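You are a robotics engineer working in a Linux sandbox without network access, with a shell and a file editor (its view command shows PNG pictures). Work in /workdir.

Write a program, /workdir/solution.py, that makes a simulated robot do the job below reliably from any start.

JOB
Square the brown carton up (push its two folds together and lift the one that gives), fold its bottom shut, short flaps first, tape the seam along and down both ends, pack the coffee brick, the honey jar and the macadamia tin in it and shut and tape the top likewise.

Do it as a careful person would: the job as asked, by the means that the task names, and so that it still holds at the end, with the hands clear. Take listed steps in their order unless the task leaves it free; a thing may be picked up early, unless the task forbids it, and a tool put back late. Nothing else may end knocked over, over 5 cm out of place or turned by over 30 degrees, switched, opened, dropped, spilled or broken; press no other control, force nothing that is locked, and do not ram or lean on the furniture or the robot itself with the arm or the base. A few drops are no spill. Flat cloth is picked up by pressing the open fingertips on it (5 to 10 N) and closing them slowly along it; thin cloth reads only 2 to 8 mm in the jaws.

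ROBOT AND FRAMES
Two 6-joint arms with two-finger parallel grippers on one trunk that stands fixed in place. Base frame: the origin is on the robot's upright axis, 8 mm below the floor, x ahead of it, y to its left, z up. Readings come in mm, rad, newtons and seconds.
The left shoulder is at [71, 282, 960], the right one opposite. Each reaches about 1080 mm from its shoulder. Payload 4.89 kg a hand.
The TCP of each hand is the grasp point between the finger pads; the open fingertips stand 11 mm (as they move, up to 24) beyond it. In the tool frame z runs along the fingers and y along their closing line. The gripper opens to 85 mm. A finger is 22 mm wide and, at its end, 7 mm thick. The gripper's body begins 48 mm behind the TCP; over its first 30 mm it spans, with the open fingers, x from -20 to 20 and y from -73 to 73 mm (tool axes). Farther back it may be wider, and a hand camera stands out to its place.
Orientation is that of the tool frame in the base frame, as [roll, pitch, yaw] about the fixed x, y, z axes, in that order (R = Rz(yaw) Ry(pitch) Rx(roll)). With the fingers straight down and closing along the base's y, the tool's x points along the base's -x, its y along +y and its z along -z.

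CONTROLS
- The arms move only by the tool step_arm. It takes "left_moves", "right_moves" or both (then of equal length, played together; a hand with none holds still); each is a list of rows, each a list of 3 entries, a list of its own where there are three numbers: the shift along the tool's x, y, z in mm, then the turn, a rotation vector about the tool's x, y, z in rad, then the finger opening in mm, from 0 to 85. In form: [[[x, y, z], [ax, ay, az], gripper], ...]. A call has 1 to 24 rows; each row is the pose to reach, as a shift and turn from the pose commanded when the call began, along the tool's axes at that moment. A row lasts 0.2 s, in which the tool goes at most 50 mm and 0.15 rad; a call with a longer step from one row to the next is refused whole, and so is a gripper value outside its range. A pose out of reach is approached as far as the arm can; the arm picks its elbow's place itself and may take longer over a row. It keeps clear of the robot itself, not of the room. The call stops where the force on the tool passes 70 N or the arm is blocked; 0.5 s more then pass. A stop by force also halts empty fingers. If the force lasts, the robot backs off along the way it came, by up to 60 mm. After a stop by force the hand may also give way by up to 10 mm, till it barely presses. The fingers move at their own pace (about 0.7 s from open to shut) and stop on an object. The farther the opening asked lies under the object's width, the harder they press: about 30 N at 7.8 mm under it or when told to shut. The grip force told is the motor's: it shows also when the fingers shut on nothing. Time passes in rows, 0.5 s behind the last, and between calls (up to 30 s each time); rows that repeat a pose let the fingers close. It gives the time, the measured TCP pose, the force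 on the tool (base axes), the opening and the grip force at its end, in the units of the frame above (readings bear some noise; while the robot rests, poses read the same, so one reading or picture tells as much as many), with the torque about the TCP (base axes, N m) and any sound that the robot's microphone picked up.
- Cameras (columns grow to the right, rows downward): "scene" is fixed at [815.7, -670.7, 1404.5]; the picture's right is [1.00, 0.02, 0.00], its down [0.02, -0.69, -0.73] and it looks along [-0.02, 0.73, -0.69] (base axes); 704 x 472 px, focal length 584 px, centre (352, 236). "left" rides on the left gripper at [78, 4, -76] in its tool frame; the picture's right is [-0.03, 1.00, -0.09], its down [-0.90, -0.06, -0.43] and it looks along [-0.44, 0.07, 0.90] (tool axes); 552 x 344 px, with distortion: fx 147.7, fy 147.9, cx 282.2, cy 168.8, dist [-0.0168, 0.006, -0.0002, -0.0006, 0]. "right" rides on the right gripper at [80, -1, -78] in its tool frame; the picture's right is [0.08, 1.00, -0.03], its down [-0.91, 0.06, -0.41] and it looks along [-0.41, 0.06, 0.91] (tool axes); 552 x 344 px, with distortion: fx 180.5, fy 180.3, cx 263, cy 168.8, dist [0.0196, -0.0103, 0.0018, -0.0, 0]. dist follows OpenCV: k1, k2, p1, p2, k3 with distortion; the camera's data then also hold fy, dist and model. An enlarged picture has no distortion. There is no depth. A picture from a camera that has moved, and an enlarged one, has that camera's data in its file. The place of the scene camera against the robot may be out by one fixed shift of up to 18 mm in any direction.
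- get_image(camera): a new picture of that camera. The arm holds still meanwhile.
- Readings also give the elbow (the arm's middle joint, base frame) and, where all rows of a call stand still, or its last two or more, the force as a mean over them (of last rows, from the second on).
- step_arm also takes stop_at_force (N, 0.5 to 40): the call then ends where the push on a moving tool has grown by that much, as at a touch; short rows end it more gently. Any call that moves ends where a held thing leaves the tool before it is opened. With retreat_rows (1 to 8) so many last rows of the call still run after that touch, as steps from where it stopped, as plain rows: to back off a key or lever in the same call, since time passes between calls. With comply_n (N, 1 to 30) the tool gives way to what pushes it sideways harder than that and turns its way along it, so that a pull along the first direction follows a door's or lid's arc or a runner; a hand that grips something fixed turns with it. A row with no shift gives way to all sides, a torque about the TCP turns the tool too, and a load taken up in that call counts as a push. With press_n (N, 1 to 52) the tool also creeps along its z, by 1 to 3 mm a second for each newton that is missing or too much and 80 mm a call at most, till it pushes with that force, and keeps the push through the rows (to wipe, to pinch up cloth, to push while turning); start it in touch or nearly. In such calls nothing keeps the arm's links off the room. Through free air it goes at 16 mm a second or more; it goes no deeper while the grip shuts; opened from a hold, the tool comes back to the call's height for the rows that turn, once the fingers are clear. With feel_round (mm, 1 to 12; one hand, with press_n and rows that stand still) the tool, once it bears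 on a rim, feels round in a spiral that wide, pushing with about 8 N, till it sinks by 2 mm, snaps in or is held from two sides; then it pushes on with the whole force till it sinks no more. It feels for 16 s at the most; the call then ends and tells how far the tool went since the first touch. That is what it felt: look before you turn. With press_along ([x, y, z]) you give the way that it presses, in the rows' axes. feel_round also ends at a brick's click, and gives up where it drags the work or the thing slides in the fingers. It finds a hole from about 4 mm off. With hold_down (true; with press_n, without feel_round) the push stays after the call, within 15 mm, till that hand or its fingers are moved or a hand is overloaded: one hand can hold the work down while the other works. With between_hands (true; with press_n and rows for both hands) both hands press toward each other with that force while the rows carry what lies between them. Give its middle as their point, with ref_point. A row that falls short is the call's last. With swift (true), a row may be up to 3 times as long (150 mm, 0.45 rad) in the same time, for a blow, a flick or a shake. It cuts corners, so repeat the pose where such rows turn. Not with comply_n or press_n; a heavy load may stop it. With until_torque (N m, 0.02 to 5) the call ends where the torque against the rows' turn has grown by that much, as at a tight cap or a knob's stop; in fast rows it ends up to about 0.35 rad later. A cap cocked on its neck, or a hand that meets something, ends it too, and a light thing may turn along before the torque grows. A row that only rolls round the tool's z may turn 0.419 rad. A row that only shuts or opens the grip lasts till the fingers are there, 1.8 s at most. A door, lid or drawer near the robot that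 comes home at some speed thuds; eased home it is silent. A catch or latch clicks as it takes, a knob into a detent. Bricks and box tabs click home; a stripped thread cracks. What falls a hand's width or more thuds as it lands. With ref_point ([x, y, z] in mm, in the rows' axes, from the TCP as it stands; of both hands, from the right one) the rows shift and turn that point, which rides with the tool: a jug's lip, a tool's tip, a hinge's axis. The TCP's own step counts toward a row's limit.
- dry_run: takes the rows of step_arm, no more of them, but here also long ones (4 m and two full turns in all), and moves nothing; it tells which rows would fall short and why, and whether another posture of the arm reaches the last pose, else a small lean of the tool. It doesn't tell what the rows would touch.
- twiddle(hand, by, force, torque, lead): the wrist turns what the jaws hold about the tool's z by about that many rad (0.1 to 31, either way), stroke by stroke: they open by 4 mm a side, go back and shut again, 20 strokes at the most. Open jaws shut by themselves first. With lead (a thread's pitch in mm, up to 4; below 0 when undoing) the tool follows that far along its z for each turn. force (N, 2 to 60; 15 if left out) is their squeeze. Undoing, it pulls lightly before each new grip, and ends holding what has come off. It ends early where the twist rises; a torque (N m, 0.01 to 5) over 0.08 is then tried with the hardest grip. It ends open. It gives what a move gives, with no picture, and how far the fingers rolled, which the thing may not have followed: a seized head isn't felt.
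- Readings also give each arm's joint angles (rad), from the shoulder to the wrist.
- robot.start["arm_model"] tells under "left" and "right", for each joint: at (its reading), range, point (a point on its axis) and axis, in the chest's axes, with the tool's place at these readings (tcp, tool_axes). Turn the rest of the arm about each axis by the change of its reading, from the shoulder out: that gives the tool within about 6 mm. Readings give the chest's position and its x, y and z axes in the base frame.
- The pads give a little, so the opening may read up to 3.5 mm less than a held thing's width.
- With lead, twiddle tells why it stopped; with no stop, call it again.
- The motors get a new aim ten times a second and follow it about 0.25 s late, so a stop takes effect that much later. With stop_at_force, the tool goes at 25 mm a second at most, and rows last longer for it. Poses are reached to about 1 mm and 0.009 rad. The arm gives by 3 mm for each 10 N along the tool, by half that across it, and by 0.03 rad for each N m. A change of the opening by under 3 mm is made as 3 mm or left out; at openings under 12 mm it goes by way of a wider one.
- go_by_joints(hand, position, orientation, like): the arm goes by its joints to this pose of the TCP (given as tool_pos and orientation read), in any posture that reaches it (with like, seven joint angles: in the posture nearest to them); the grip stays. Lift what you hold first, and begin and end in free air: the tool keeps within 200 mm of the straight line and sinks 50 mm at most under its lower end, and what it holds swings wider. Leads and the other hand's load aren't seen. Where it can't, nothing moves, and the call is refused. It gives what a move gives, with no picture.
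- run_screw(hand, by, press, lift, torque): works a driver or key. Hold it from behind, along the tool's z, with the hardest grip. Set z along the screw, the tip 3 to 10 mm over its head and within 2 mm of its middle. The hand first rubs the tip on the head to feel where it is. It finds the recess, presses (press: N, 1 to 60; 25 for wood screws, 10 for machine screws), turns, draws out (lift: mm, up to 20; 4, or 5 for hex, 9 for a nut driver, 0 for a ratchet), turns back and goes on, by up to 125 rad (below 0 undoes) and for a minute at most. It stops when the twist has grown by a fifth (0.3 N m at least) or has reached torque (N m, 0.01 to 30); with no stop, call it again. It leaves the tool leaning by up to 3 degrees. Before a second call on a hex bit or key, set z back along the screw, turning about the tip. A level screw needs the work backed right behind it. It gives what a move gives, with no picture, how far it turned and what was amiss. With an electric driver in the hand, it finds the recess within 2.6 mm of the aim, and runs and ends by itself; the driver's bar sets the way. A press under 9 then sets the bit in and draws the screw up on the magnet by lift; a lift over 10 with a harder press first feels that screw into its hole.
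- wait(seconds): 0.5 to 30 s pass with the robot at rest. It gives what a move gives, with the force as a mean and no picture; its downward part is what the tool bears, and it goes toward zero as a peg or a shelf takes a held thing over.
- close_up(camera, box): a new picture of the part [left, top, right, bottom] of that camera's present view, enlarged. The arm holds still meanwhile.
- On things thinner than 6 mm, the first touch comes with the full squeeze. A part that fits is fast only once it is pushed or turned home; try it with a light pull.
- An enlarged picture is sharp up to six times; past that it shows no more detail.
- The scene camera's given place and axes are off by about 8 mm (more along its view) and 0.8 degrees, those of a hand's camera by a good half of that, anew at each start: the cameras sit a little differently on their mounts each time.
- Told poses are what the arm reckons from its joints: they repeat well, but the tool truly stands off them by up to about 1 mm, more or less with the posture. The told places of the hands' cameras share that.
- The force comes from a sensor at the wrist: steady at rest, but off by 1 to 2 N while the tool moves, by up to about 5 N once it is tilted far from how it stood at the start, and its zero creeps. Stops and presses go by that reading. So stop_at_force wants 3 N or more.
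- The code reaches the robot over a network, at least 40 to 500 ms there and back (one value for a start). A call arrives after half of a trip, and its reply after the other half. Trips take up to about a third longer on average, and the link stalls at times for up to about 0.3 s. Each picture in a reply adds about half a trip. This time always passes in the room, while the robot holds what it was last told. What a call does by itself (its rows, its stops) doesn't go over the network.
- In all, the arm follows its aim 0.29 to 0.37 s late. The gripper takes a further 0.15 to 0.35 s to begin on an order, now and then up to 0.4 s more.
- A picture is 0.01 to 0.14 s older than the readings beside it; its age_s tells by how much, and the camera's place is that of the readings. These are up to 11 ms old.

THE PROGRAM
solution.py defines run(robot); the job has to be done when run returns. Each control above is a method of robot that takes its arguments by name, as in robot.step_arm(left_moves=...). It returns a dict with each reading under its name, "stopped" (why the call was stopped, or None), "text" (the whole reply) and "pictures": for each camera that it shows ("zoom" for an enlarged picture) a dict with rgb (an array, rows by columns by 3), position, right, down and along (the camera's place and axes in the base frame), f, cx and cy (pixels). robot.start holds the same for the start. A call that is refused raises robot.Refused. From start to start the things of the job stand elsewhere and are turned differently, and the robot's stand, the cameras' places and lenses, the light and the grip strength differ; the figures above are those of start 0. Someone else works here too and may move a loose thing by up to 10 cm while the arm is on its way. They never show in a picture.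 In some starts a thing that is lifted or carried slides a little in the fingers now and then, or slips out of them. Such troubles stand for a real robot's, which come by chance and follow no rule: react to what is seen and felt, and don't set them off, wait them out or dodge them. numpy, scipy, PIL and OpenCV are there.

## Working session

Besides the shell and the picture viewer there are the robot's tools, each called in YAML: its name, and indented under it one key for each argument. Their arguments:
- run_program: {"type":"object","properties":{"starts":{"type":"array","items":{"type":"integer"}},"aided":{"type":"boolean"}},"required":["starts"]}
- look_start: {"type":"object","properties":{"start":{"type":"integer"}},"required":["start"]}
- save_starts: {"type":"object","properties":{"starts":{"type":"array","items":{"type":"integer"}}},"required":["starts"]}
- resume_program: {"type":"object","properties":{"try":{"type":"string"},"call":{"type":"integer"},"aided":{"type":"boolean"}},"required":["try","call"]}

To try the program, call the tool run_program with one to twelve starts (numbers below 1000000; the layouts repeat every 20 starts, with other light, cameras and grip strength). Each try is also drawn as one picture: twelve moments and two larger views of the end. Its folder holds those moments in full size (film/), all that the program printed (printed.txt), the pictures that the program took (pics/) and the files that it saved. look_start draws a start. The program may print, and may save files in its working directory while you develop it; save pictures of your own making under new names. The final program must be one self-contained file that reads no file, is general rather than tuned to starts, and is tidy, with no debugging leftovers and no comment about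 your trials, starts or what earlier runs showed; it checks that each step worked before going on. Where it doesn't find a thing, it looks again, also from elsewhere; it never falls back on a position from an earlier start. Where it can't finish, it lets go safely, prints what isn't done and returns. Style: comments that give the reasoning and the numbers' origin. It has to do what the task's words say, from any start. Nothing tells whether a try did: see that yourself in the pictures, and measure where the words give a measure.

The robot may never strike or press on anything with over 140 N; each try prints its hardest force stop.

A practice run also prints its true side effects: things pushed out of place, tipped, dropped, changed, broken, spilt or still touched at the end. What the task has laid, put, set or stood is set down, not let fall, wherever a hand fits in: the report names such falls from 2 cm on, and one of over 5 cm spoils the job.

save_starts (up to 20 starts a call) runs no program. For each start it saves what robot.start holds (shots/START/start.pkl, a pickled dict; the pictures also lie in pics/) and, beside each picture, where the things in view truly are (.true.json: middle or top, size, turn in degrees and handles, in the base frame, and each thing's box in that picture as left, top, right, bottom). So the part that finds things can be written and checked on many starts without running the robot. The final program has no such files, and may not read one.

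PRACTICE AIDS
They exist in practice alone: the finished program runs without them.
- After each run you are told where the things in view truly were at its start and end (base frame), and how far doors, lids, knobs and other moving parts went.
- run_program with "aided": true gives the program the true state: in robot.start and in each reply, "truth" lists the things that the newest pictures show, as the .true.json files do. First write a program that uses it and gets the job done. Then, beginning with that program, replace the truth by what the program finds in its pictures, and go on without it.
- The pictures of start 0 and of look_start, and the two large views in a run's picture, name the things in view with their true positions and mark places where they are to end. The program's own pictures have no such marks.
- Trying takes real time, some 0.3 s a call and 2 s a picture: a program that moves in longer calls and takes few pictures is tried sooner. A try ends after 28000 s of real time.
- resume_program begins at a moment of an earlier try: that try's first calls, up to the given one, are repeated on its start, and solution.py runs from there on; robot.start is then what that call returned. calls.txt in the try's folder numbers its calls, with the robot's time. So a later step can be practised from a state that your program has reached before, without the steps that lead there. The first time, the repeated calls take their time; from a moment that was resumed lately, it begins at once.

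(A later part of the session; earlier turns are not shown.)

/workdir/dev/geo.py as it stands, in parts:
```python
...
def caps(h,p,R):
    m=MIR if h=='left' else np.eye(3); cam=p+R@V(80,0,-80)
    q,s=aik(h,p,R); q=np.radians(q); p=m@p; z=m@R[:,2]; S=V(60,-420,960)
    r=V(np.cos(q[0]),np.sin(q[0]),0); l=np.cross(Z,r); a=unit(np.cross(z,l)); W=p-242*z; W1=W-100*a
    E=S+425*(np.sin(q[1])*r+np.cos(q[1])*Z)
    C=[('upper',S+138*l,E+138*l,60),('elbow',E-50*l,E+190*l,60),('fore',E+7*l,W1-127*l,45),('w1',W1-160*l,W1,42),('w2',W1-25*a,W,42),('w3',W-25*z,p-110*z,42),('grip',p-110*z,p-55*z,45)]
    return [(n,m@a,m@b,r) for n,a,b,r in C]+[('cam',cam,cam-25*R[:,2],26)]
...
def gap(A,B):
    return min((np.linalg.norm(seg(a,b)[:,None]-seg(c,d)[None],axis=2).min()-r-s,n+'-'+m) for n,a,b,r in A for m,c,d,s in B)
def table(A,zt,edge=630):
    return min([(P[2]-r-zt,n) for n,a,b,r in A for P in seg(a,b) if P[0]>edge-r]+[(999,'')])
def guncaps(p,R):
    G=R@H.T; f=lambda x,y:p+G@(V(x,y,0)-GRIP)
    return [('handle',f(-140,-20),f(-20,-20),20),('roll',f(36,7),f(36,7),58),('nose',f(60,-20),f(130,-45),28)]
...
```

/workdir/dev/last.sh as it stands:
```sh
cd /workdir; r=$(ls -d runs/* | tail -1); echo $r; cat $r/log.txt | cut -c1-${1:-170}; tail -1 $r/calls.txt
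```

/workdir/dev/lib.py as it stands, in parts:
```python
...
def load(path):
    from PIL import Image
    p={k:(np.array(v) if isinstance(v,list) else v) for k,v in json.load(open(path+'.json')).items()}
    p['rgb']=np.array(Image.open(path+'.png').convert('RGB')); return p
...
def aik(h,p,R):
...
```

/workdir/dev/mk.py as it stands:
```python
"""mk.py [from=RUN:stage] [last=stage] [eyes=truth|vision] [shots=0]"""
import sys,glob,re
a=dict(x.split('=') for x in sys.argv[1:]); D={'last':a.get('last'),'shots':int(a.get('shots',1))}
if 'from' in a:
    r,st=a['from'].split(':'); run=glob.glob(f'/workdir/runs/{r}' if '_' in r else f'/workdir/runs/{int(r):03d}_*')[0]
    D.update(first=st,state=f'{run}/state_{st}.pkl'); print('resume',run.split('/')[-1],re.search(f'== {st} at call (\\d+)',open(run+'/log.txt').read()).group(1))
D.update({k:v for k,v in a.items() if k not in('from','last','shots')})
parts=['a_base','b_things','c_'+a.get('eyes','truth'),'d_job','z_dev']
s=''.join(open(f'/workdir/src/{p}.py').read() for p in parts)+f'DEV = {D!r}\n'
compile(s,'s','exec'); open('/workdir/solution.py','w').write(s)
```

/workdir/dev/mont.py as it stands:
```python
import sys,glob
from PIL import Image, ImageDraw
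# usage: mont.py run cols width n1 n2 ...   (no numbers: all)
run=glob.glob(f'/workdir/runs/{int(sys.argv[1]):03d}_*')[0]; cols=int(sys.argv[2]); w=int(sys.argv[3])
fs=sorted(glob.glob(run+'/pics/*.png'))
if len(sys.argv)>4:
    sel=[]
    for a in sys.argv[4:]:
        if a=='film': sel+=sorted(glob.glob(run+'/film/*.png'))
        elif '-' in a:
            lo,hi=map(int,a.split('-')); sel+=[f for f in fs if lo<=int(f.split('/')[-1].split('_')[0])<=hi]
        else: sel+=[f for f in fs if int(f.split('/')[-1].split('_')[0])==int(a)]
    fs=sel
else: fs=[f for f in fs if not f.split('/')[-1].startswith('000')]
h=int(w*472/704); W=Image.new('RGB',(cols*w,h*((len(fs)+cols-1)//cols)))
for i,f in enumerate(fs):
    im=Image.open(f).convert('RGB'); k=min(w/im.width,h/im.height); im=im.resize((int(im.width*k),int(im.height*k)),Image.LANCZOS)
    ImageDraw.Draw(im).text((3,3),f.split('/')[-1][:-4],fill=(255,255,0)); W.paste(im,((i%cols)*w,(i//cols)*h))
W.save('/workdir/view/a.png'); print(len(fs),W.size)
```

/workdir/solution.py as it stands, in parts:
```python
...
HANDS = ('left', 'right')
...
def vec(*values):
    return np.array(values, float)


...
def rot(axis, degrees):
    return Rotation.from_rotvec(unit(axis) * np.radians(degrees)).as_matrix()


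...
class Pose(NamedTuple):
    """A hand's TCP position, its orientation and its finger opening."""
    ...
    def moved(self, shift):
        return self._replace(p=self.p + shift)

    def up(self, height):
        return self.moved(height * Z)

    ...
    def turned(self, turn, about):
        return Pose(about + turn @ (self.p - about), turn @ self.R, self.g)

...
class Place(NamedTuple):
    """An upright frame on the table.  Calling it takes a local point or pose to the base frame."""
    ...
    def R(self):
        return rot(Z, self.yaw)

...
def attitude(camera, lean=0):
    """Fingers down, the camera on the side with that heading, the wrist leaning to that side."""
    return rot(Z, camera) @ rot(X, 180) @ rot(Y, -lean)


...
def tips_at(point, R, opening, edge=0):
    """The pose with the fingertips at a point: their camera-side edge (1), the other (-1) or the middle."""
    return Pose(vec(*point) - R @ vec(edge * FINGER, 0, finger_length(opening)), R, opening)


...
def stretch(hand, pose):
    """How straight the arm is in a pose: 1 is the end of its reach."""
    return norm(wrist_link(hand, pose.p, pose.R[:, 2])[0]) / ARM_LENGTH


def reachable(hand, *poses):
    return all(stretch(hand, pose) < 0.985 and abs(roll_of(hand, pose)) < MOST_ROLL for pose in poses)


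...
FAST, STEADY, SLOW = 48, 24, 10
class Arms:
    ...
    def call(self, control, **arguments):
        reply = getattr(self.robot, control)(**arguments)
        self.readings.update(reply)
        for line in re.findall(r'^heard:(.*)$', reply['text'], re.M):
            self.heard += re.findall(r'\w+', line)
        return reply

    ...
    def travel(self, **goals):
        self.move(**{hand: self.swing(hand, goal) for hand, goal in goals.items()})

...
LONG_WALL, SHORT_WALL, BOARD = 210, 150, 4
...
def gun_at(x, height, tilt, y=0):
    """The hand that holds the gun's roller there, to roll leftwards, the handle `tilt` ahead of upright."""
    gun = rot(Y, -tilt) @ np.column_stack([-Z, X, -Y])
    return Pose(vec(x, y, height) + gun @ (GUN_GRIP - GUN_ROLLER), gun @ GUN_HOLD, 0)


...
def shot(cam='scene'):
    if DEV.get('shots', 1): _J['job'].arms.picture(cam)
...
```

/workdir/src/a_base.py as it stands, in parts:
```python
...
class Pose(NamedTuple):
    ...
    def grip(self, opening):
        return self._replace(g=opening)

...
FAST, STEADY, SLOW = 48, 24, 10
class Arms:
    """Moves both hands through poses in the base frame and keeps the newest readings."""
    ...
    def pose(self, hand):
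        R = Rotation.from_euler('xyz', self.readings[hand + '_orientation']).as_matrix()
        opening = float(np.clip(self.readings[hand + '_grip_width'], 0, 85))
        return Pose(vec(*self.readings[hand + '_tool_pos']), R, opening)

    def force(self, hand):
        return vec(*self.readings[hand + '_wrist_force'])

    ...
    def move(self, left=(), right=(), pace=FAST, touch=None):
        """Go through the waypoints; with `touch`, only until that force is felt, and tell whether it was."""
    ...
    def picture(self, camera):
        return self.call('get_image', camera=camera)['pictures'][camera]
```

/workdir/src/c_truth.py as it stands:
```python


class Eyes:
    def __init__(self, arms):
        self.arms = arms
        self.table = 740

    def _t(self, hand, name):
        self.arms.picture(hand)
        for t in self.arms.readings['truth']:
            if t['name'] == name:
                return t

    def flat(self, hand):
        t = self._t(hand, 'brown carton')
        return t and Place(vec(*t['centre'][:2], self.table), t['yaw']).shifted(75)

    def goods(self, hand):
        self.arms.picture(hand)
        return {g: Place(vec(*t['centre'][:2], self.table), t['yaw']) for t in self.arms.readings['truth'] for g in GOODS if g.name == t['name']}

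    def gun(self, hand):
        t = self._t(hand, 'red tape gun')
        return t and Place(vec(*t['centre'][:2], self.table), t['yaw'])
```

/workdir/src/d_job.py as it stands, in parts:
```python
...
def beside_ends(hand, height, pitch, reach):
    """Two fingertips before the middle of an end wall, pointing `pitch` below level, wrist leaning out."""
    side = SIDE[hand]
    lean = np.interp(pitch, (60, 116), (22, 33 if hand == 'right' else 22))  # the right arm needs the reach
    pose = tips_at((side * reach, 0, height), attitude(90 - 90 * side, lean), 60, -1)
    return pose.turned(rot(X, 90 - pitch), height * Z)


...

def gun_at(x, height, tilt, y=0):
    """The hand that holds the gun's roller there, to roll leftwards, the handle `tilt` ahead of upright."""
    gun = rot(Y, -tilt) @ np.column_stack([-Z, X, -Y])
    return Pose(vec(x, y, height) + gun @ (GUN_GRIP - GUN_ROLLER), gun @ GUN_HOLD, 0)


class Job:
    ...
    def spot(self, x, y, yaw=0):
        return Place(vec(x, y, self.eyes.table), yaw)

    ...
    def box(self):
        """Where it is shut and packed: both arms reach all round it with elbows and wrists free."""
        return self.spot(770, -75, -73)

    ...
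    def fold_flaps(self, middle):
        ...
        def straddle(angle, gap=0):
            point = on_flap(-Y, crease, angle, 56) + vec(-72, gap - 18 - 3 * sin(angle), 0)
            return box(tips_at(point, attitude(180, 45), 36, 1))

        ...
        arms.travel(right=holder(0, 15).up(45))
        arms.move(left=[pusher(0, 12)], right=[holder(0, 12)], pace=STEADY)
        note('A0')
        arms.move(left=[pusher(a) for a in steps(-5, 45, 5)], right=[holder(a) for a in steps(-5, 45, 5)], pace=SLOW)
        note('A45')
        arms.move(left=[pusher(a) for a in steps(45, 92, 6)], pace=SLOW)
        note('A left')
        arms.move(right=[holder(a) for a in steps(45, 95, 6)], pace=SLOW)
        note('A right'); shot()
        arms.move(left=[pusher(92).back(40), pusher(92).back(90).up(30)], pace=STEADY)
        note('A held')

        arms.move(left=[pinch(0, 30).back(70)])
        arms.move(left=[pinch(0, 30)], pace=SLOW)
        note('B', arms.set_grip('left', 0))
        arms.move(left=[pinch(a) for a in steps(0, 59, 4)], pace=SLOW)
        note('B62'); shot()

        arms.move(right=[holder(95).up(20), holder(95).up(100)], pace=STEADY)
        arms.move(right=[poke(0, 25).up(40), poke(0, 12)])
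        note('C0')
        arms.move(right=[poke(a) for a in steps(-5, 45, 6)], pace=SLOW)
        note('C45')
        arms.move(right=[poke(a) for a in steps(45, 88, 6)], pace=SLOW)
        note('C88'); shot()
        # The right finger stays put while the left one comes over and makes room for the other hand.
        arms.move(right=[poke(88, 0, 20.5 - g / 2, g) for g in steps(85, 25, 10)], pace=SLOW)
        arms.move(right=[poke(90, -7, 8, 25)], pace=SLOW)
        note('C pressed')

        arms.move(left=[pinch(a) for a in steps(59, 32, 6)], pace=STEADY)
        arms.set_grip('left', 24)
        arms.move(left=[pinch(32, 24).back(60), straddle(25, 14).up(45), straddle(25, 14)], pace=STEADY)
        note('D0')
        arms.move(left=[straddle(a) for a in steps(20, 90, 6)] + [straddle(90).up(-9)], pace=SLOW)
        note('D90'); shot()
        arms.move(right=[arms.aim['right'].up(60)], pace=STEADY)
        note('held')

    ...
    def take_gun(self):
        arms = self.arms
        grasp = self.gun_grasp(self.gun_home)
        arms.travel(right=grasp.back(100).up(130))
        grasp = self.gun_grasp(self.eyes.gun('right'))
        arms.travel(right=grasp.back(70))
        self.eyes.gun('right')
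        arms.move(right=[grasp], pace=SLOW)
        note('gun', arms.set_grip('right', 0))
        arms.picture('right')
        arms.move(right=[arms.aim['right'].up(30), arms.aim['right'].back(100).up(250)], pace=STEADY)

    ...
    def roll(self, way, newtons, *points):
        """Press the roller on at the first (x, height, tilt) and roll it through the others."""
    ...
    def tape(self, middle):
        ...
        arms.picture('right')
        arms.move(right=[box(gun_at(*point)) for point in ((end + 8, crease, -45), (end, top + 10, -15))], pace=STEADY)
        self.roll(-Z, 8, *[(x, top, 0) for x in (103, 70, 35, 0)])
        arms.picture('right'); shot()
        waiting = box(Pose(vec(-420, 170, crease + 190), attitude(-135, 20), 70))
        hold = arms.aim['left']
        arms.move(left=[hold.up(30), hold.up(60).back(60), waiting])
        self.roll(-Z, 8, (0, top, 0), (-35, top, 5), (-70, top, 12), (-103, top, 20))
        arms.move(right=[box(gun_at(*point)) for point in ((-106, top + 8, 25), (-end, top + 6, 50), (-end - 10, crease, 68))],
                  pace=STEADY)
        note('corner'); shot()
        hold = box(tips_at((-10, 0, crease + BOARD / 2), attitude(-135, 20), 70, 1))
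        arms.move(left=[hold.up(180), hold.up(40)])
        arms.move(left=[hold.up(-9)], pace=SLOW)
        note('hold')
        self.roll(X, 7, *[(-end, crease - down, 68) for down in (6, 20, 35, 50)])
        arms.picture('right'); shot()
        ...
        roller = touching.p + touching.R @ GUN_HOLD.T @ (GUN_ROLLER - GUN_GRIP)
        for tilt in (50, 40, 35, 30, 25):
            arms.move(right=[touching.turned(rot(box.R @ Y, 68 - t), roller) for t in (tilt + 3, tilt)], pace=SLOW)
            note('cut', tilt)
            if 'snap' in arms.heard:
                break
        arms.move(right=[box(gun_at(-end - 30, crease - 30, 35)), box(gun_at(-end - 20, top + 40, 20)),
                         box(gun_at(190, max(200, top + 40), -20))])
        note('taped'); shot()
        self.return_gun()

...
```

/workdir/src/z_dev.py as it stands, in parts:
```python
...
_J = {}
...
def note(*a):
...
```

View /workdir/view/a.png

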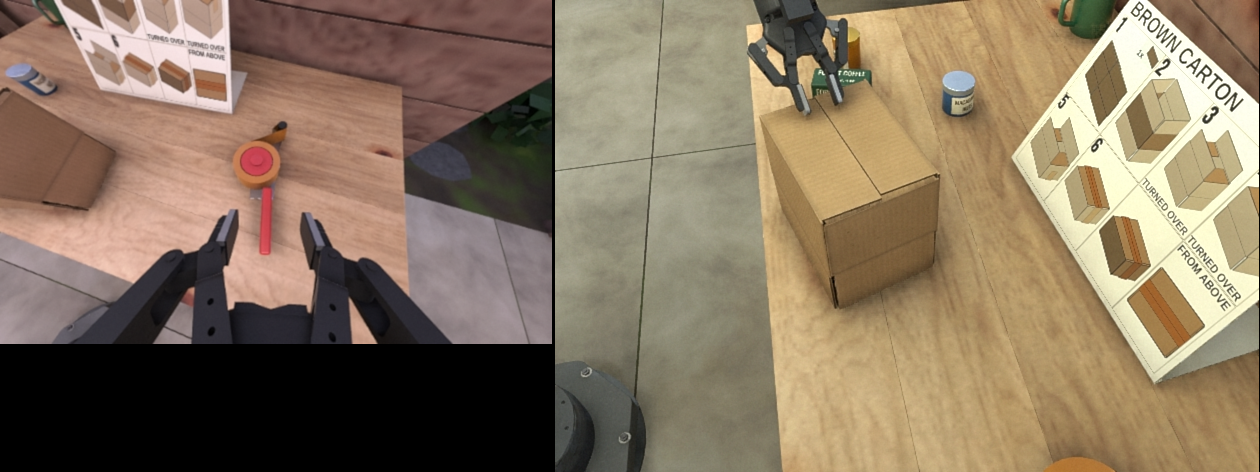

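```bash
cd /workdir && python3 - <<'EOF'
import pickle,glob
f=sorted(glob.glob('runs/040*/pic0*.pkl'))[-2]
d=pickle.load(open(f,'rb')); print([t['name'] for t in d['truth'] if 'carton' not in t['name']], d['T'].get('red tape gun'))
EOF
sed -n 670,686p runs/040*/solution.py
```

```text
['coffee brick', 'honey jar', 'macadamia tin'] {'name': 'red tape gun', 'centre': [920.0, -537.0, 761.0], 'size': [307.0, 125.0, 58.0], 'yaw': 17.0, 'tilt': 0, 'foot_top_z': [732.0, 790.0], 'handles': [[836.0, -581.0, 761.0]]}
    # --------------------------------------------------------------------------------- tape

    def gun_grasp(self, place):
        """The grasp on the lying gun, turned a little where the last joint would meet its end stop."""
        grasp = place(Pose(GUN_GRIP + GUN_HEIGHT / 2 * Z, GUN_HOLD, 55))
        options = (grasp.turned(rot(Z, turn), grasp.p) for turn in sorted(range(-15, 16), key=abs))
        return next(pose for pose in options if reachable('right', pose, pose.back(100))
                    and roll_of('right', pose) * roll_of('right', pose.back(100)) > 0)

    def take_gun(self):
        arms = self.arms
        grasp = self.gun_grasp(self.gun_home)
        arms.travel(right=grasp.back(100).up(130))
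        grasp = self.gun_grasp(self.eyes.gun('right'))
        arms.travel(right=grasp.back(70))
        self.eyes.gun('right')
        arms.move(right=[grasp], pace=SLOW)
```

```bash
cd /workdir && python3 - <<'EOF'
p='src/c_truth.py'; s=open(p).read()
s=s.replace("                return t\n","                return t\n        note('NOT IN TRUTH', name)\n        return _J['T'].get(name)\n")
s=s.replace("for t in self.arms.readings['truth'] for g","for t in _J['T'].values() for g")
open(p,'w').write(s)
EOF
python3 dev/mk.py from=40:tape_bottom
```

```text
resume 040_start11 108
```

resume_program:
  try: "040_start11"
  call: 108
  aided: true

```text
start 11: the program ran to its end; ended at 361 s after 78 calls; force stops 0; side effects: none; picture: runs/041_start11/film.png
truly, at the start (base frame, mm): brown carton middle [839.0, -120.0, 734.0], turned -87.0 degrees; coffee brick middle [837.0, 145.0, 757.0], turned 69.0 degrees; brown carton inside top [794.0, -122.0, 811.0], turned -87.0 degrees; honey jar middle [736.0, 98.0, 765.0], turned -69.0 degrees; macadamia tin middle [984.0, 182.0, 761.0], turned 29.0 degrees; brown carton back bottom flap middle [758.0, -274.0, 743.0], turned to 0.0 degrees (shut 90.0, open 0.0); brown carton right bottom flap middle [764.0, -304.0, 737.0], turned to -0.0 degrees (shut 90.0, open 0.0); brown carton back wall middle [847.0, -270.0, 743.0], turned to 178.0 degrees (shut 90.0, open 0.0); brown carton front bottom flap middle [750.0, -125.0, 734.0], turned to 0.0 degrees (shut 90.0, open 0.0); brown carton right wall middle [848.0, -300.0, 737.0], turned to 2.0 degrees (shut 90.0, open 0.0); brown carton left bottom flap middle [753.0, -94.0, 740.0], turned to 0.0 degrees (shut 90.0, open 0.0); brown carton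 left wall middle [837.0, -90.0, 740.0], turned to 2.0 degrees (shut 90.0, open 0.0); brown carton right top flap middle [933.0, -295.0, 737.0], turned to -0.0 degrees (shut 90.0, open 0.0); brown carton back top flap middle [936.0, -265.0, 743.0], turned to 0.0 degrees (shut 90.0, open 0.0)
truly, at the end (base frame, mm): brown carton middle [702.0, -109.0, 859.0], turned -74.0 degrees; coffee brick middle [791.0, 239.0, 757.0], turned -13.0 degrees; brown carton inside top [775.0, -87.0, 903.0], turned -74.0 degrees; honey jar middle [811.0, 340.0, 765.0], turned -67.0 degrees; macadamia tin middle [984.0, 182.0, 761.0], turned 29.0 degrees; red tape gun middle [919.0, -539.0, 761.0], turned 17.0 degrees; brown carton right wall middle [805.0, -186.0, 859.0], turned to 92.4 degrees (shut 90.0, open 0.0); brown carton left wall middle [744.0, 19.0, 859.0], turned to 92.4 degrees (shut 90.0, open 0.0); brown carton left bottom flap middle [757.0, -18.0, 905.0], turned to 90.0 degrees (shut 90.0, open 0.0); brown carton right bottom flap middle [792.0, -150.0, 905.0], turned to 90.0 degrees (shut 90.0, open 0.0); brown carton right top flap middle [805.0, -186.0, 774.0], turned to -0.0 degrees (shut 90.0, open 0.0)
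truly, parts that move: brown carton back bottom flap turns from 90 (shut) to 0 (open) degrees: 0 at the start, 0 to 90.3 on the way, 90.3 at the end; brown carton right bottom flap turns from 90 (shut) to 0 (open) degrees: -0 at the start, -0 to 92.4 on the way, 90 at the end; brown carton back wall turns from 90 (shut) to 0 (open) degrees: 178 at the start, 87.6 to 178 on the way, 87.6 at the end; brown carton front bottom flap turns from 90 (shut) to 0 (open) degrees: 0 at the start, 0 to 90.3 on the way, 90.3 at the end; brown carton right wall turns from 90 (shut) to 0 (open) degrees: 2 at the start, 2 to 92.4 on the way, 92.4 at the end; brown carton left bottom flap turns from 90 (shut) to 0 (open) degrees: 0 at the start, 0 to 92.6 on the way, 90 at the end; brown carton left wall turns from 90 (shut) to 0 (open) degrees: 2 at the start, 2 to 92.4 on the way, 92.4 at the end; brown carton right top flap turns from 90 (shut) to 0 (open) degrees: -0 at the start, -0 to -0 on the way, -0 at the end
```

```bash
cd /workdir && sh dev/last.sh 200 | sed 's/th[0-9]* b:90,90,90,90//; s/ t:[-0-9,]*//'
```

```text
runs/041_start11
== tape_bottom at call 109 t=223.7
111 NOT IN TRUTH red tape gun |  box[  1   2 126] 0/90 L-0,1,12 R-2,-2,0
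115 gun 21.9 | ?,1,1 box[  1   2 126] 0/90 L0,1,12 R0,-1,1
127 121.5 128.0 -48 f 0.2 depth 3.6 rips 1 g 21.9 [ 1. -8. -0.] | ?,1,1 box[  0   1 126] 0/90 L-2,1,13 R6,1,-4
129 121.5 143.0 -48 f 4.0 depth 4.4 rips 1 g 21.9 [  2. -10.  -0.] | ?,1,1 box[  0   1 126] 0/90 L-3,1,13 R5,1,-6
130 121.5 158.0 -48 f 4.6 depth 4.4 rips 2 g 21.9 [ 2. -9.  0.] | ?,1,1 box[  0   1 126] 0/90 L-3,0,13 R5,0,-6
131 121.5 172.0 -48 f 5.1 depth 4.4 rips 3 g 21.9 [ 1. -9.  0.] | ?,1,1 box[  0   1 126] 0/90 L-4,1,13 R6,-1,-5
138 103 192.5 0 f 0.1 depth 4.8 rips 4 g 21.9 [ 2.  1. -0.] | ?,1,1 box[  0   1 126] 0/90 L-1,2,12 R0,-1,3
139 70 192.5 0 f 7.9 depth 4.8 rips 5 g 21.9 [2. 1. 0.] | ?,1,1 box[  0   1 126] 0/90 L-1,1,12 R1,-2,4
140 35 192.5 0 f 9.3 depth 4.8 rips 6 g 21.9 [ 1.  1. -1.] | ?,1,1 box[  0   1 126] 0/90 L-1,1,12 R1,-1,5
141 0 192.5 0 f 8.3 depth 4.8 rips 7 g 21.9 [2. 2. 0.] | ?,1,1 box[  0   1 126] 0/90 L-1,1,12 R2,-1,4
149 0 192.5 0 f 0.2 depth 4.0 rips 7 g 21.9 [ 2.  1. -0.] | ?,-0,1,1 box[  0   1 126] 0/90 L0,0,-0 R0,-2,3
150 -35 192.5 5 f 8.3 depth 4.0 rips 8 g 21.9 [2. 0. 0.] | ?,1,1 box[  0   1 126] 0/90 L0,0,-0 R1,-2,4
152 -70 192.5 12 f 10.0 depth 3.0 rips 10 g 21.9 [ 3. -1.  0.] | ?,1,1 box[  0   1 126] 0/90 L0,0,-0 R1,-2,4
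153 -103 192.5 20 f 8.7 depth 3.0 rips 11 g 21.9 [ 2. -2.  1.] | ?,1,1 box[ -2   2 128] 0/90 L0,0,-0 R1,-3,4
154 corner | ?,1,1 box[  1   1 126] 0/90 L0,1,-0 R2,-4,-4
157 hold | ?,1,1 box[  1   2 126] 0/90 L-1,0,10 R1,-3,-4
165 -121.5 172.0 68 f 0.3 depth 9.2 rips 12 g 21.9 [2. 9. 5.] | ?,1,1 box[  2   2 126] 0/90 L1,1,10 R-5,-4,-3
166 -121.5 158.0 68 f 6.2 depth 9.2 rips 13 g 21.9 [ 0. 10.  5.] | ?,1,1 box[  2   2 126] 0/90 L2,2,10 R-5,-4,-2
167 -121.5 143.0 68 f 6.6 depth 9.2 rips 14 g 21.9 [ 0. 10.  5.] | ?,1,1 box[  2   2 126] 0/90 L2,2,10 R-5,-4,-2
168 -121.5 128.0 68 f 6.1 depth 9.2 rips 14 g 21.9 [1. 9. 4.] | ?,1,1 box[  2   2 126] 0/90 L1,2,9 R-5,-4,-3
  [172] stopped in row 3 (left hand): the held thing left the tool; the commanded pose is now the measured o 
173 left gone | ?,1,1 box[  2   2 126] 0/90 L1,0,-0 R2,-4,-5
174 cut 50 | ?,1,1 box[  3   2 126] 0/90 L1,0,-0 R1,-3,-3
175 cut 40 | ?,1,1 box[  3   2 126] 0/90 L0,0,-1 R1,-2,-4
176 cut 35 | ?,1,1 box[  4   2 126] 0/90 L1,-0,0 R0,-2,-4
177 cut 30 | ?,1,1 box[  7   2 126] 0/90 L1,0,-0 R-0,-3,-4
178 cut 25 | ?,1,1 box[ 10   2 126] -1/90 L0,0,-0 R-1,-3,-3
  [179]  ['heard: snap']
179 taped | ?,-0,?,? box[ 10   2 126] -1/90 L0,0,-0 R0,-1,-4
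184 set down [-0.8  0.4  0.1] | th92 b:90,?,?,??,-0,?,? c=[702, -109, 859] -74/90 L0,0,-0 R-0,-2,-1
== end at call 186 t=361.4
186 361.4 s step_arm
```

```bash
cd /workdir && python3 dev/mont.py 41 4 480
```

```text
12 (1920, 963)
```

View /workdir/view/a.png

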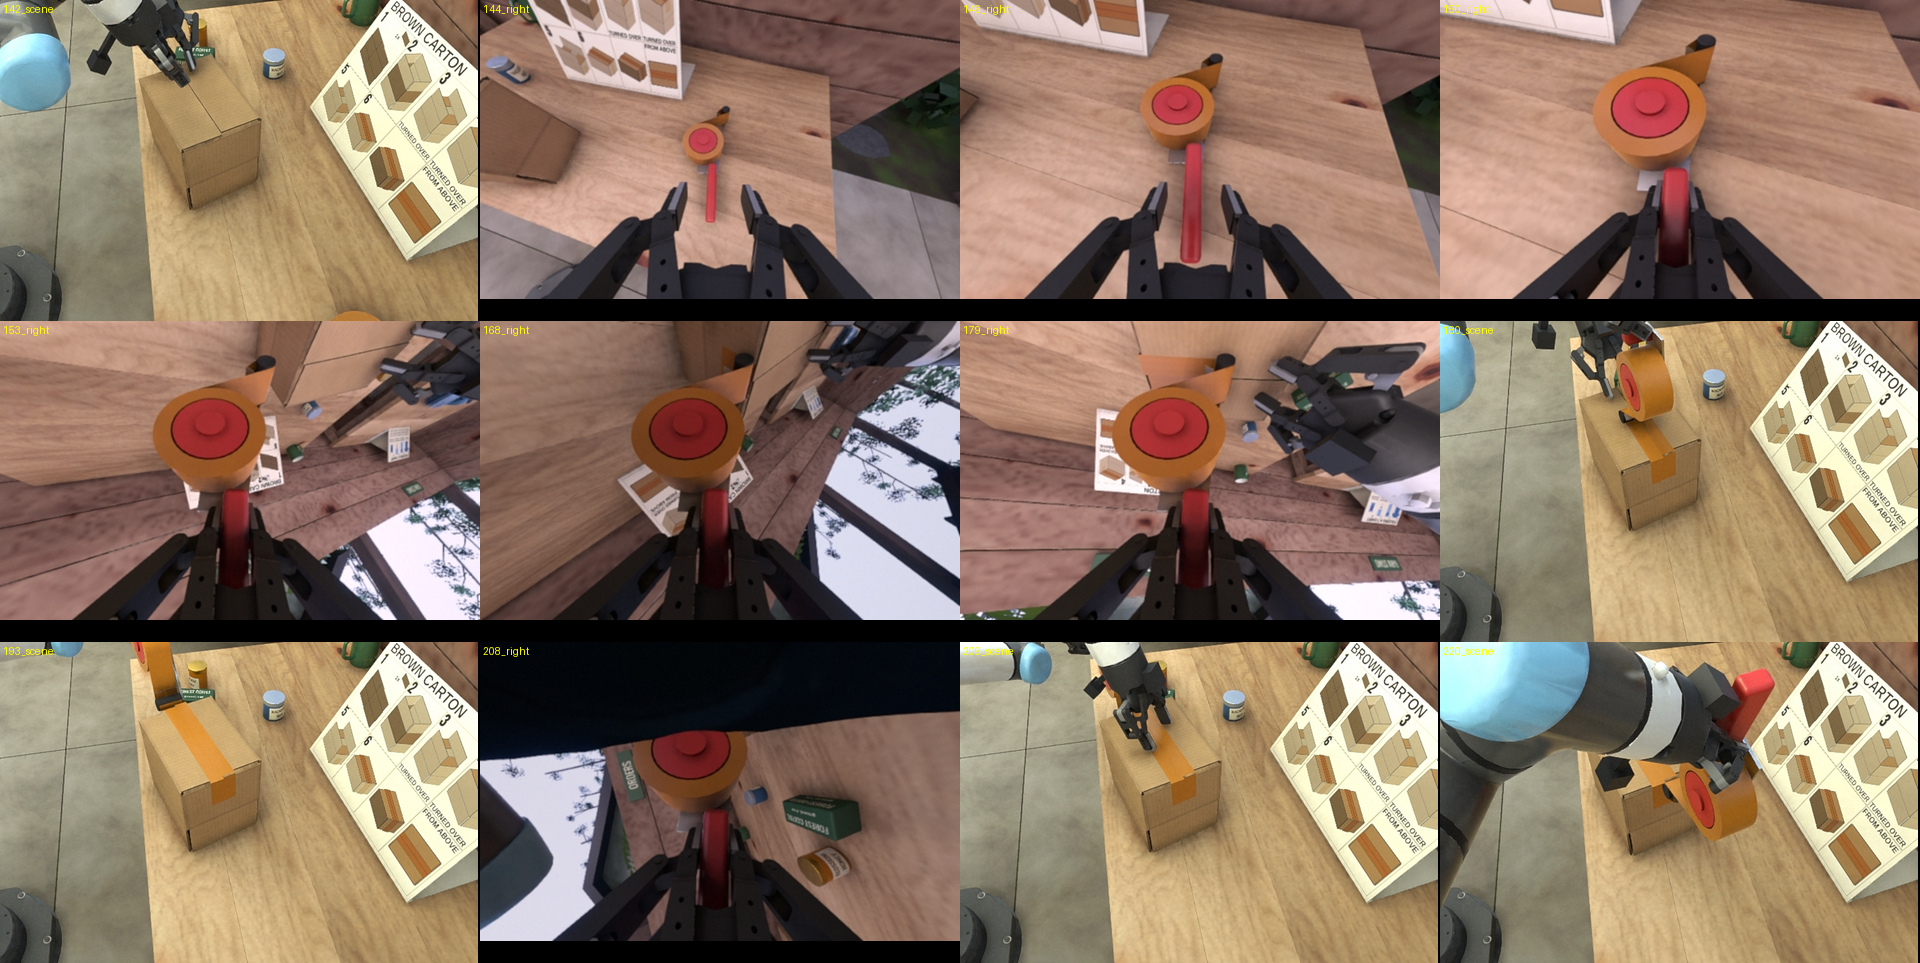

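```bash
cd /workdir && cat > /tmp/t.py <<'EOF'
import sys; sys.path.insert(0,'/workdir/dev'); sys.path.insert(0,'/workdir')
import geo,lib
from solution import *
for yawb in(-73,-68):
 box=Place(vec(770,-75,740),yawb)
 for psi,sw in((68,0),(60,0),(68,12),(62,12),(62,16),(55,12)):
  o=''
  for h in(172,54):
    P=box(gun_at(-121,h,psi).turned(rot(Z,sw),vec(-121,0,h))); q,s=lib.aik('right',P.p,P.R); C=geo.caps('right',P.p,P.R)
    cam=P.p+P.R@vec(84,0,-92); L=box(tips_at((-10,0,180 if h>100 else 106),attitude(-135,20),70,1))
    g=geo.gap([('cam',cam,cam,20)],C[2:4]); g2=geo.gap(geo.caps('left',L.p,L.R),C+geo.guncaps(P.p,P.R))
    o+=f" q{q.round()} s{s:.2f} cam{g[0]:.0f} LR{g2[0]:.0f}{g2[1]} tb{geo.table(C,740,600)[0]:.0f}"
  print(yawb,psi,sw,o)
EOF
python3 /tmp/t.py
```

```text
-73 68 0  q[ 51.  63.  47. 150. 160. -26.] s0.92 cam-31 LR32fore-roll tb243 q[ 51.  73.  47. 159. 160. -26.] s0.92 cam-31 LR57cam-roll tb125
-73 60 0  q[ 49.  57.  52. 147. 154. -18.] s0.90 cam-14 LR14w1-grip tb270 q[ 49.  65.  54. 157. 154. -18.] s0.89 cam-14 LR44cam-roll tb152
-73 68 12  q[ 51.  57.  64. 178. 151. -45.] s0.85 cam-16 LR28fore-roll tb243 q[ 51.  67.  63. 187. 151. -45.] s0.85 cam-16 LR48cam-roll tb125
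-73 62 12  q[ 50.  52.  67. 172. 146. -37.] s0.83 cam-9 LR15fore-w3 tb264 q[ 50.  62.  68. 182. 146. -37.] s0.83 cam-9 LR39cam-roll tb146
-73 62 16  q[ 49.  50.  72. 179. 143. -42.] s0.81 cam-2 LR16fore-grip tb264 q[ 49.  60.  73. 189. 143. -42.] s0.81 cam-2 LR36cam-roll tb146
-73 55 12  q[ 48.  47.  70. 167. 141. -31.] s0.82 cam4 LR-23fore-w3 tb286 q[ 48.  56.  72. 179. 141. -31.] s0.81 cam4 LR28cam-roll tb168
-68 68 0  q[ 52.  59.  57. 164. 157. -34.] s0.88 cam-27 LR28fore-roll tb243 q[ 52.  69.  56. 173. 157. -34.] s0.88 cam-27 LR57cam-roll tb125
-68 60 0  q[ 50.  53.  62. 158. 151. -26.] s0.86 cam-13 LR5fore-w3 tb271 q[ 50.  62.  63. 169. 151. -26.] s0.85 cam-13 LR44cam-roll tb153
-68 68 12  q[ 51.  53.  73. 187. 147. -49.] s0.81 cam-8 LR26fore-roll tb243 q[ 51.  64.  71. 196. 147. -49.] s0.81 cam-8 LR48cam-roll tb125
-68 62 12  q[ 50.  48.  75. 181. 142. -42.] s0.79 cam-1 LR18fore-grip tb264 q[ 50.  58.  76. 191. 142. -42.] s0.79 cam-1 LR39cam-roll tb146
-68 62 16  q[ 49.  46.  80. 186. 138. -46.] s0.77 cam7 LR20fore-grip tb264 q[ 49.  57.  80. 197. 138. -46.] s0.76 cam7 LR36cam-roll tb146
-68 55 12  q[ 47.  43.  78. 175. 137. -36.] s0.78 cam11 LR-12fore-grip tb286 q[ 47.  53.  80. 187. 137. -36.] s0.77 cam11 LR28cam-roll tb168
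```

```bash
cd /workdir && cat > /tmp/t.py <<'EOF'
import sys; sys.path.insert(0,'/workdir/dev'); sys.path.insert(0,'/workdir')
import geo,lib
from solution import *
for cx,cy,yawb in((770,-75,-73),(770,-75,-66),(770,-75,-60),(770,-50,-66)):
 box=Place(vec(cx,cy,740),yawb)
 for psi,sw in((60,15),(55,10),(55,15),(50,5)):
    h=172
    P=box(gun_at(-125,h,psi).turned(rot(Z,sw),vec(-125,0,h))); q,s=lib.aik('right',P.p,P.R); C=geo.caps('right',P.p,P.R)+geo.guncaps(P.p,P.R)
    cam=P.p+P.R@vec(84,0,-92); g=geo.gap([('cam',cam,cam,20)],C[2:4]); res=[]
    for a in(-10,30):
     for c in range(-180,180,45):
      for lean in(0,12,25):
        L=box(tips_at((a,0,180),attitude(c,lean),70,1))
        if reachable('left',L,L.up(30)):
            g2=geo.gap(geo.caps('left',L.p,L.R),C); res.append((int(g2[0]),g2[1],a,c,lean,round(stretch('left',L),2)))
    S=box(gun_at(130,54,-48)); C=geo.caps('right',S.p,S.R); cam=S.p+S.R@vec(84,0,-92)
    print(cy,yawb,psi,sw,'cam%.0f'%g[0],'start q5 %.0f'%lib.aik('right',S.p,S.R)[0][4],sorted(res)[::-1][:2])
EOF
python3 /tmp/t.py
```

```text
-75 -73 60 15 cam-1 start q5 32 [(7, 'fore-w3', 30, -180, 25, 0.89), (6, 'fore-w3', -10, -135, 12, 0.9)]
-75 -73 55 10 cam2 start q5 32 [(-24, 'fore-w3', -10, -180, 12, 0.91), (-24, 'cam-roll', -10, -180, 25, 0.85)]
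-75 -73 55 15 cam8 start q5 32 [(-7, 'cam-roll', -10, -180, 12, 0.91), (-10, 'fore-grip', 30, -180, 25, 0.89)]
-75 -73 50 5 cam9 start q5 32 [(-31, 'fore-w2', 30, -90, 25, 0.91), (-37, 'fore-w3', -10, 135, 25, 0.94)]
-75 -66 60 15 cam11 start q5 30 [(24, 'elbow-w3', -10, -135, 12, 0.9), (11, 'w1-roll', 30, -180, 25, 0.88)]
-75 -66 55 10 cam10 start q5 30 [(-2, 'fore-w3', -10, -135, 12, 0.9), (-3, 'fore-grip', 30, -180, 25, 0.88)]
-75 -66 55 15 cam19 start q5 30 [(9, 'fore-grip', -10, -135, 12, 0.9), (1, 'fore-handle', 30, -180, 25, 0.88)]
-75 -66 50 5 cam14 start q5 30 [(-19, 'fore-w3', -10, -180, 12, 0.9), (-19, 'elbow-w3', -10, 135, 25, 0.92)]
-75 -60 60 15 cam23 start q5 29 [(22, 'upper-w3', -10, -135, 12, 0.9), (15, 'fore-grip', -10, -90, 25, 0.9)]
-75 -60 55 10 cam20 start q5 29 [(10, 'elbow-w3', -10, -135, 12, 0.9), (0, 'fore-handle', 30, -180, 25, 0.88)]
-75 -60 55 15 cam30 start q5 29 [(13, 'elbow-w3', -10, -135, 12, 0.9), (2, 'fore-handle', 30, -180, 25, 0.88)]
-75 -60 50 5 cam22 start q5 29 [(-8, 'fore-grip', -10, -135, 12, 0.9), (-16, 'cam-roll', -10, -180, 12, 0.9)]
-50 -66 60 15 cam9 start q5 31 [(31, 'fore-w3', -10, -135, 12, 0.88), (15, 'elbow-w3', -10, -90, 12, 0.9)]
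-50 -66 55 10 cam9 start q5 31 [(-1, 'fore-w3', -10, -135, 12, 0.88), (-3, 'fore-grip', 30, -180, 25, 0.87)]
-50 -66 55 15 cam17 start q5 31 [(11, 'fore-grip', -10, -135, 12, 0.88), (4, 'fore-handle', 30, -180, 25, 0.87)]
-50 -66 50 5 cam13 start q5 31 [(-13, 'elbow-w3', -10, 135, 25, 0.91), (-22, 'fore-w3', -10, 135, 12, 0.92)]
```

```bash
cd /workdir && cat src/a_base.py src/b_things.py src/c_truth.py src/d_job.py > solution.py && cat >> solution.py <<'EOF'
import sys
np.set_printoptions(precision=2, suppress=True, linewidth=200)
def run(robot):
    sys.stdout=open('log.txt','w',buffering=1)
    a=Arms(robot); box=Place(vec(770,-75,732),-73); a.aim['right']=a.aim['right'].grip(0)
    for psi in(40,50,55,60,64,68,72,76,80):
        a.move(right=[box(gun_at(-131,185,psi))]*3,pace=SLOW)
        print(psi,np.degrees(a.readings['right_joint angles']).round(),a.force('right')@box.R,a.readings['right_torque']@box.R,a.pose('right').p-a.aim['right'].p)
        if psi in(50,60,68,80): a.picture('right'); a.picture('left')
EOF
```

```text
(no output)
```

resume_program:
  try: "041_start11"
  call: 154
  aided: false

```text
start 11: the program ran to its end; ended at 324 s after 17 calls; force stops 0; side effects: farm gun is still touched; picture: runs/042_start11/film.png
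truly, at the start (base frame, mm): brown carton middle [839.0, -120.0, 734.0], turned -87.0 degrees; coffee brick middle [837.0, 145.0, 757.0], turned 69.0 degrees; brown carton inside top [794.0, -122.0, 811.0], turned -87.0 degrees; honey jar middle [736.0, 98.0, 765.0], turned -69.0 degrees; macadamia tin middle [984.0, 182.0, 761.0], turned 29.0 degrees; brown carton back bottom flap middle [758.0, -274.0, 743.0], turned to 0.0 degrees (shut 90.0, open 0.0); brown carton right bottom flap middle [764.0, -304.0, 737.0], turned to -0.0 degrees (shut 90.0, open 0.0); brown carton back wall middle [847.0, -270.0, 743.0], turned to 178.0 degrees (shut 90.0, open 0.0); brown carton front bottom flap middle [750.0, -125.0, 734.0], turned to 0.0 degrees (shut 90.0, open 0.0); brown carton right wall middle [848.0, -300.0, 737.0], turned to 2.0 degrees (shut 90.0, open 0.0); brown carton left bottom flap middle [753.0, -94.0, 740.0], turned to 0.0 degrees (shut 90.0, open 0.0); brown carton left wall middle [837.0, -90.0, 740.0], turned to 2.0 degrees (shut 90.0, open 0.0); brown carton right top flap middle [933.0, -295.0, 737.0], turned to -0.0 degrees (shut 90.0, open 0.0); brown carton back top flap middle [936.0, -265.0, 743.0], turned to 0.0 degrees (shut 90.0, open 0.0)
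truly, at the end (base frame, mm): brown carton middle [699.0, -101.0, 859.0], turned -73.0 degrees; coffee brick middle [791.0, 239.0, 757.0], turned -13.0 degrees; brown carton inside top [773.0, -79.0, 903.0], turned -73.0 degrees; honey jar middle [811.0, 340.0, 765.0], turned -67.0 degrees; macadamia tin middle [984.0, 182.0, 761.0], turned 29.0 degrees; red tape gun middle [693.0, 178.0, 989.0], turned -73.0 degrees; brown carton left wall middle [740.0, 27.0, 859.0], turned to 92.4 degrees (shut 90.0, open 0.0); brown carton left bottom flap middle [753.0, -9.0, 905.0], turned to 90.0 degrees (shut 90.0, open 0.0); brown carton left top flap middle [740.0, 27.0, 774.0], turned to 0.0 degrees (shut 90.0, open 0.0); brown carton back bottom flap middle [808.0, -61.0, 909.0], turned to 90.3 degrees (shut 90.0, open 0.0); brown carton front bottom flap middle [736.0, -90.0, 909.0], turned to 90.3 degrees (shut 90.0, open 0.0); brown carton back wall middle [844.0, -50.0, 859.0], turned to 87.6 degrees (shut 90.0, open 0.0); brown carton back top flap middle [844.0, -50.0, 770.0], turned to 0.8 degrees (shut 90.0, open 0.0); brown carton front top flap middle [700.0, -101.0, 770.0], turned to 1.0 degrees (shut 90.0, open 0.0); brown carton right bottom flap middle [791.0, -142.0, 905.0], turned to 90.0 degrees (shut 90.0, open 0.0); brown carton right wall middle [804.0, -177.0, 859.0], turned to 92.4 degrees (shut 90.0, open 0.0)
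truly, parts that move: brown carton back bottom flap turns from 90 (shut) to 0 (open) degrees: 0 at the start, 0 to 90.3 on the way, 90.3 at the end; brown carton right bottom flap turns from 90 (shut) to 0 (open) degrees: -0 at the start, -0 to 90 on the way, 90 at the end; brown carton back wall turns from 90 (shut) to 0 (open) degrees: 178 at the start, 87.6 to 178 on the way, 87.6 at the end; brown carton front bottom flap turns from 90 (shut) to 0 (open) degrees: 0 at the start, 0 to 90.3 on the way, 90.3 at the end; brown carton right wall turns from 90 (shut) to 0 (open) degrees: 2 at the start, 2 to 92.4 on the way, 92.4 at the end; brown carton left bottom flap turns from 90 (shut) to 0 (open) degrees: 0 at the start, 0 to 90 on the way, 90 at the end; brown carton left wall turns from 90 (shut) to 0 (open) degrees: 2 at the start, 2 to 92.4 on the way, 92.4 at the end; brown carton right top flap turns from 90 (shut) to 0 (open) degrees: -0 at the start, -0 to -0 on the way, -0 at the end
```

```bash
cd /workdir && sh dev/last.sh 200; python3 dev/mont.py 42 4 400
```

```text
runs/042_start11
40 [ 45.  45.   0.  61. 144. 137.  -7.] [-0.22 -2.76 -3.7 ] [0.22 0.25 0.14] [-0.59  0.39  0.23]
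50 [ 48.  51.   0.  56. 143. 146. -11.] [ 1.09 -3.26 -3.6 ] [0.21 0.39 0.35] [-0.45  0.25 -0.43]
55 [ 49.  54.   0.  53. 144. 150. -14.] [ 1.25 -3.1  -2.8 ] [0.11 0.46 0.37] [-0.49  0.01 -0.42]
60 [ 50.  58.   0.  50. 144. 154. -17.] [ 1.17 -3.7  -3.3 ] [0.16 0.43 0.43] [-0.66 -0.2  -0.26]
64 [ 51.  61.   0.  47. 145. 157. -20.] [ 1.67 -3.44 -2.9 ] [0.08 0.48 0.46] [-0.73  0.67  0.29]
68 [ 52.  64.   0.  45. 147. 160. -25.] [ 1.95 -3.53 -3.7 ] [0.16 0.4  0.51] [-1.04  0.21  0.39]
72 [ 52.  68.   0.  41. 150. 163. -30.] [ 1.63 -4.58 -3.5 ] [0.14 0.43 0.61] [-0.59  0.03  0.48]
76 [ 53.  72.   0.  36. 154. 166. -37.] [ 1.7  -3.34 -3.2 ] [0.07 0.42 0.48] [-0.5   0.68  0.41]
80 [ 53.  78.   0.  29. 160. 168. -47.] [ 1.58 -3.72 -3.  ] [0.02 0.42 0.52] [0.04 0.57 0.22]
171 324.2 s get_image
8 (1600, 536)
```

View /workdir/view/a.png

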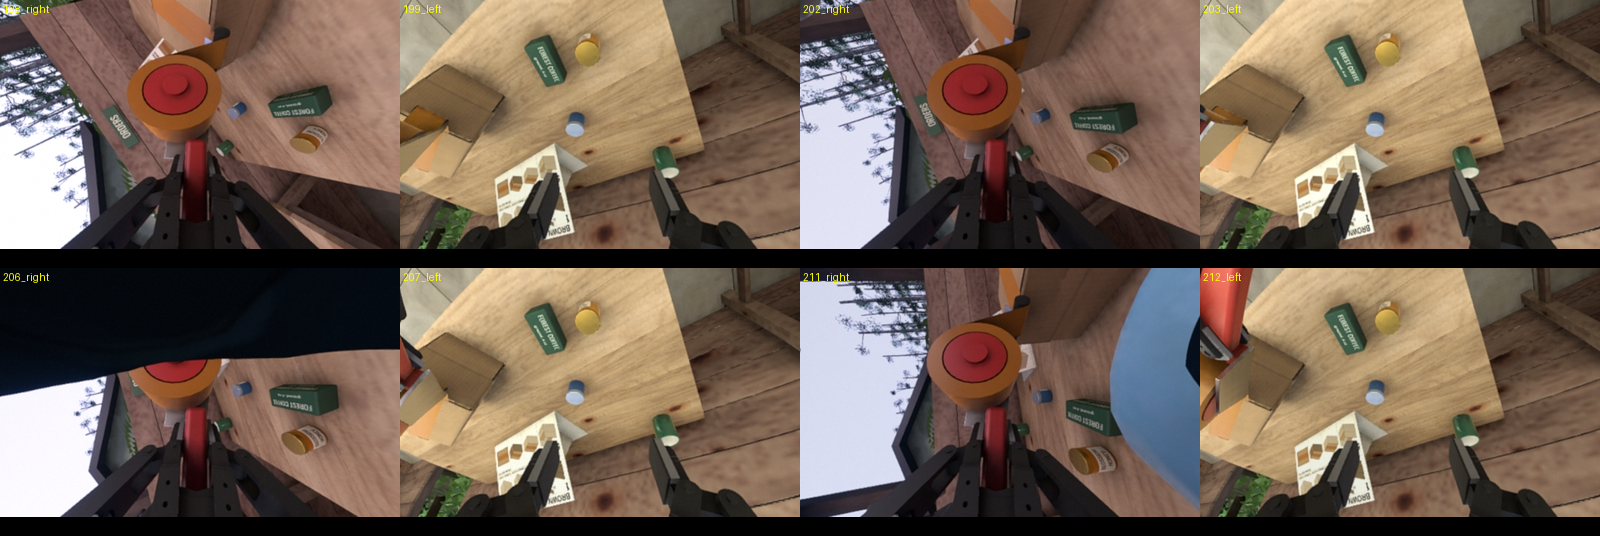

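```bash
cd /workdir && python3 - <<'EOF'
p='src/d_job.py'; s=open(p).read()
s=s.replace("def gun_at(x, height, tilt, y=0):","def gun_at(x, height, tilt, skew=0, y=0):").replace("gun = rot(Y, -tilt) @","gun = rot(Z, skew) @ rot(Y, -tilt) @")
s=s.replace("self.spot(770, -75, -73)","self.spot(762, -62, -68)")
a=s.index("        arms.move(right=[box(gun_at(*point)) for point in ((-106"); b=s.index("        note('taped')")
s=s[:a]+'''        arms.move(right=[box(gun_at(*point)) for point in ((-106, top + 8, 25), (-end, top + 6, 50), (-end - 14, crease, 60, 12))],
                  pace=STEADY)
        note('corner')
        hold = box(tips_at((-10, 0, crease + BOARD / 2), attitude(-135, 12), 70, 1))
        arms.move(left=[hold.up(170).moved(box.R @ vec(-100, 0, 0)), hold.up(120), hold.up(40)])
        arms.move(left=[hold.up(-9)], pace=SLOW)
        note('hold')
        self.roll(X, 6.5, *[(-end - 5, crease - down, 60, 12) for down in (6, 20, 35, 50)])
        arms.picture('right'); shot()
        touching = arms.aim['right'].moved(-8 * box.R @ X)
        arms.move(right=[touching], pace=SLOW)
        arms.move(left=[hold.up(120), hold.up(170).moved(box.R @ vec(-100, 0, 0)), waiting])
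        note('left gone')
        def zoom():
            pic = arms.picture('left'); d = box((-end, 0, crease - 40)) - pic['position']
            c = vec(pic['cx'], pic['cy']) + pic['f'] * vec(d @ pic['right'], d @ pic['down']) / (d @ pic['along'])
            arms.call('close_up', camera='left', box=[int(v) for v in (max(0, c[0] - 90), max(0, c[1] - 60), c[0] + 90, c[1] + 60)])
        arms.travel(left=box(Pose(vec(-330, 190, crease + 100), attitude(150, 10), 85)))
        zoom()
        for point in ((3, 50, 45), (3, 60, 45), (3, 70, 45), (3, 70, 40), (3, 70, 35), (5, 70, 30), (7, 70, 25), (7, 80, 25), (7, 90, 25), (9, 90, 20)):
            arms.move(right=[box(gun_at(-end - point[0], crease - point[1], point[2]))], pace=SLOW)
            note('cut', point)
            if 'snap' in arms.heard:
                break
        zoom()
        arms.move(right=[box(gun_at(-end - 30, crease - 30, 35)), box(gun_at(-end - 20, top + 40, 20)),
                         box(gun_at(190, max(200, top + 40), -20))])
        zoom()
'''+s[b:]
s=s.replace("        arms.picture('right')\n","").replace("note('A right'); shot()","note('A right')").replace("note('B62'); shot()","note('B62')").replace("note('C88'); shot()","note('C88')").replace("note('D90'); shot()","note('D90')")
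s=s.replace("straddle(90).up(-9)","straddle(90).up(-13)")
open(p,'w').write(s)
EOF
python3 dev/mk.py from=39:stand_up;  python3 -c "
from solution import *
for h in (53,127,165):
  print([round(stretch(k,Place(vec(762,-62,748),-68)(beside_ends(k,h,116,r))),3) for k in HANDS for r in (103,137)])"
```

```text
resume 039_start11 73
[0.802, 0.776, 0.993, 1.003]
[0.817, 0.791, 1.007, 1.017]
[0.828, 0.804, 1.017, 1.027]
```

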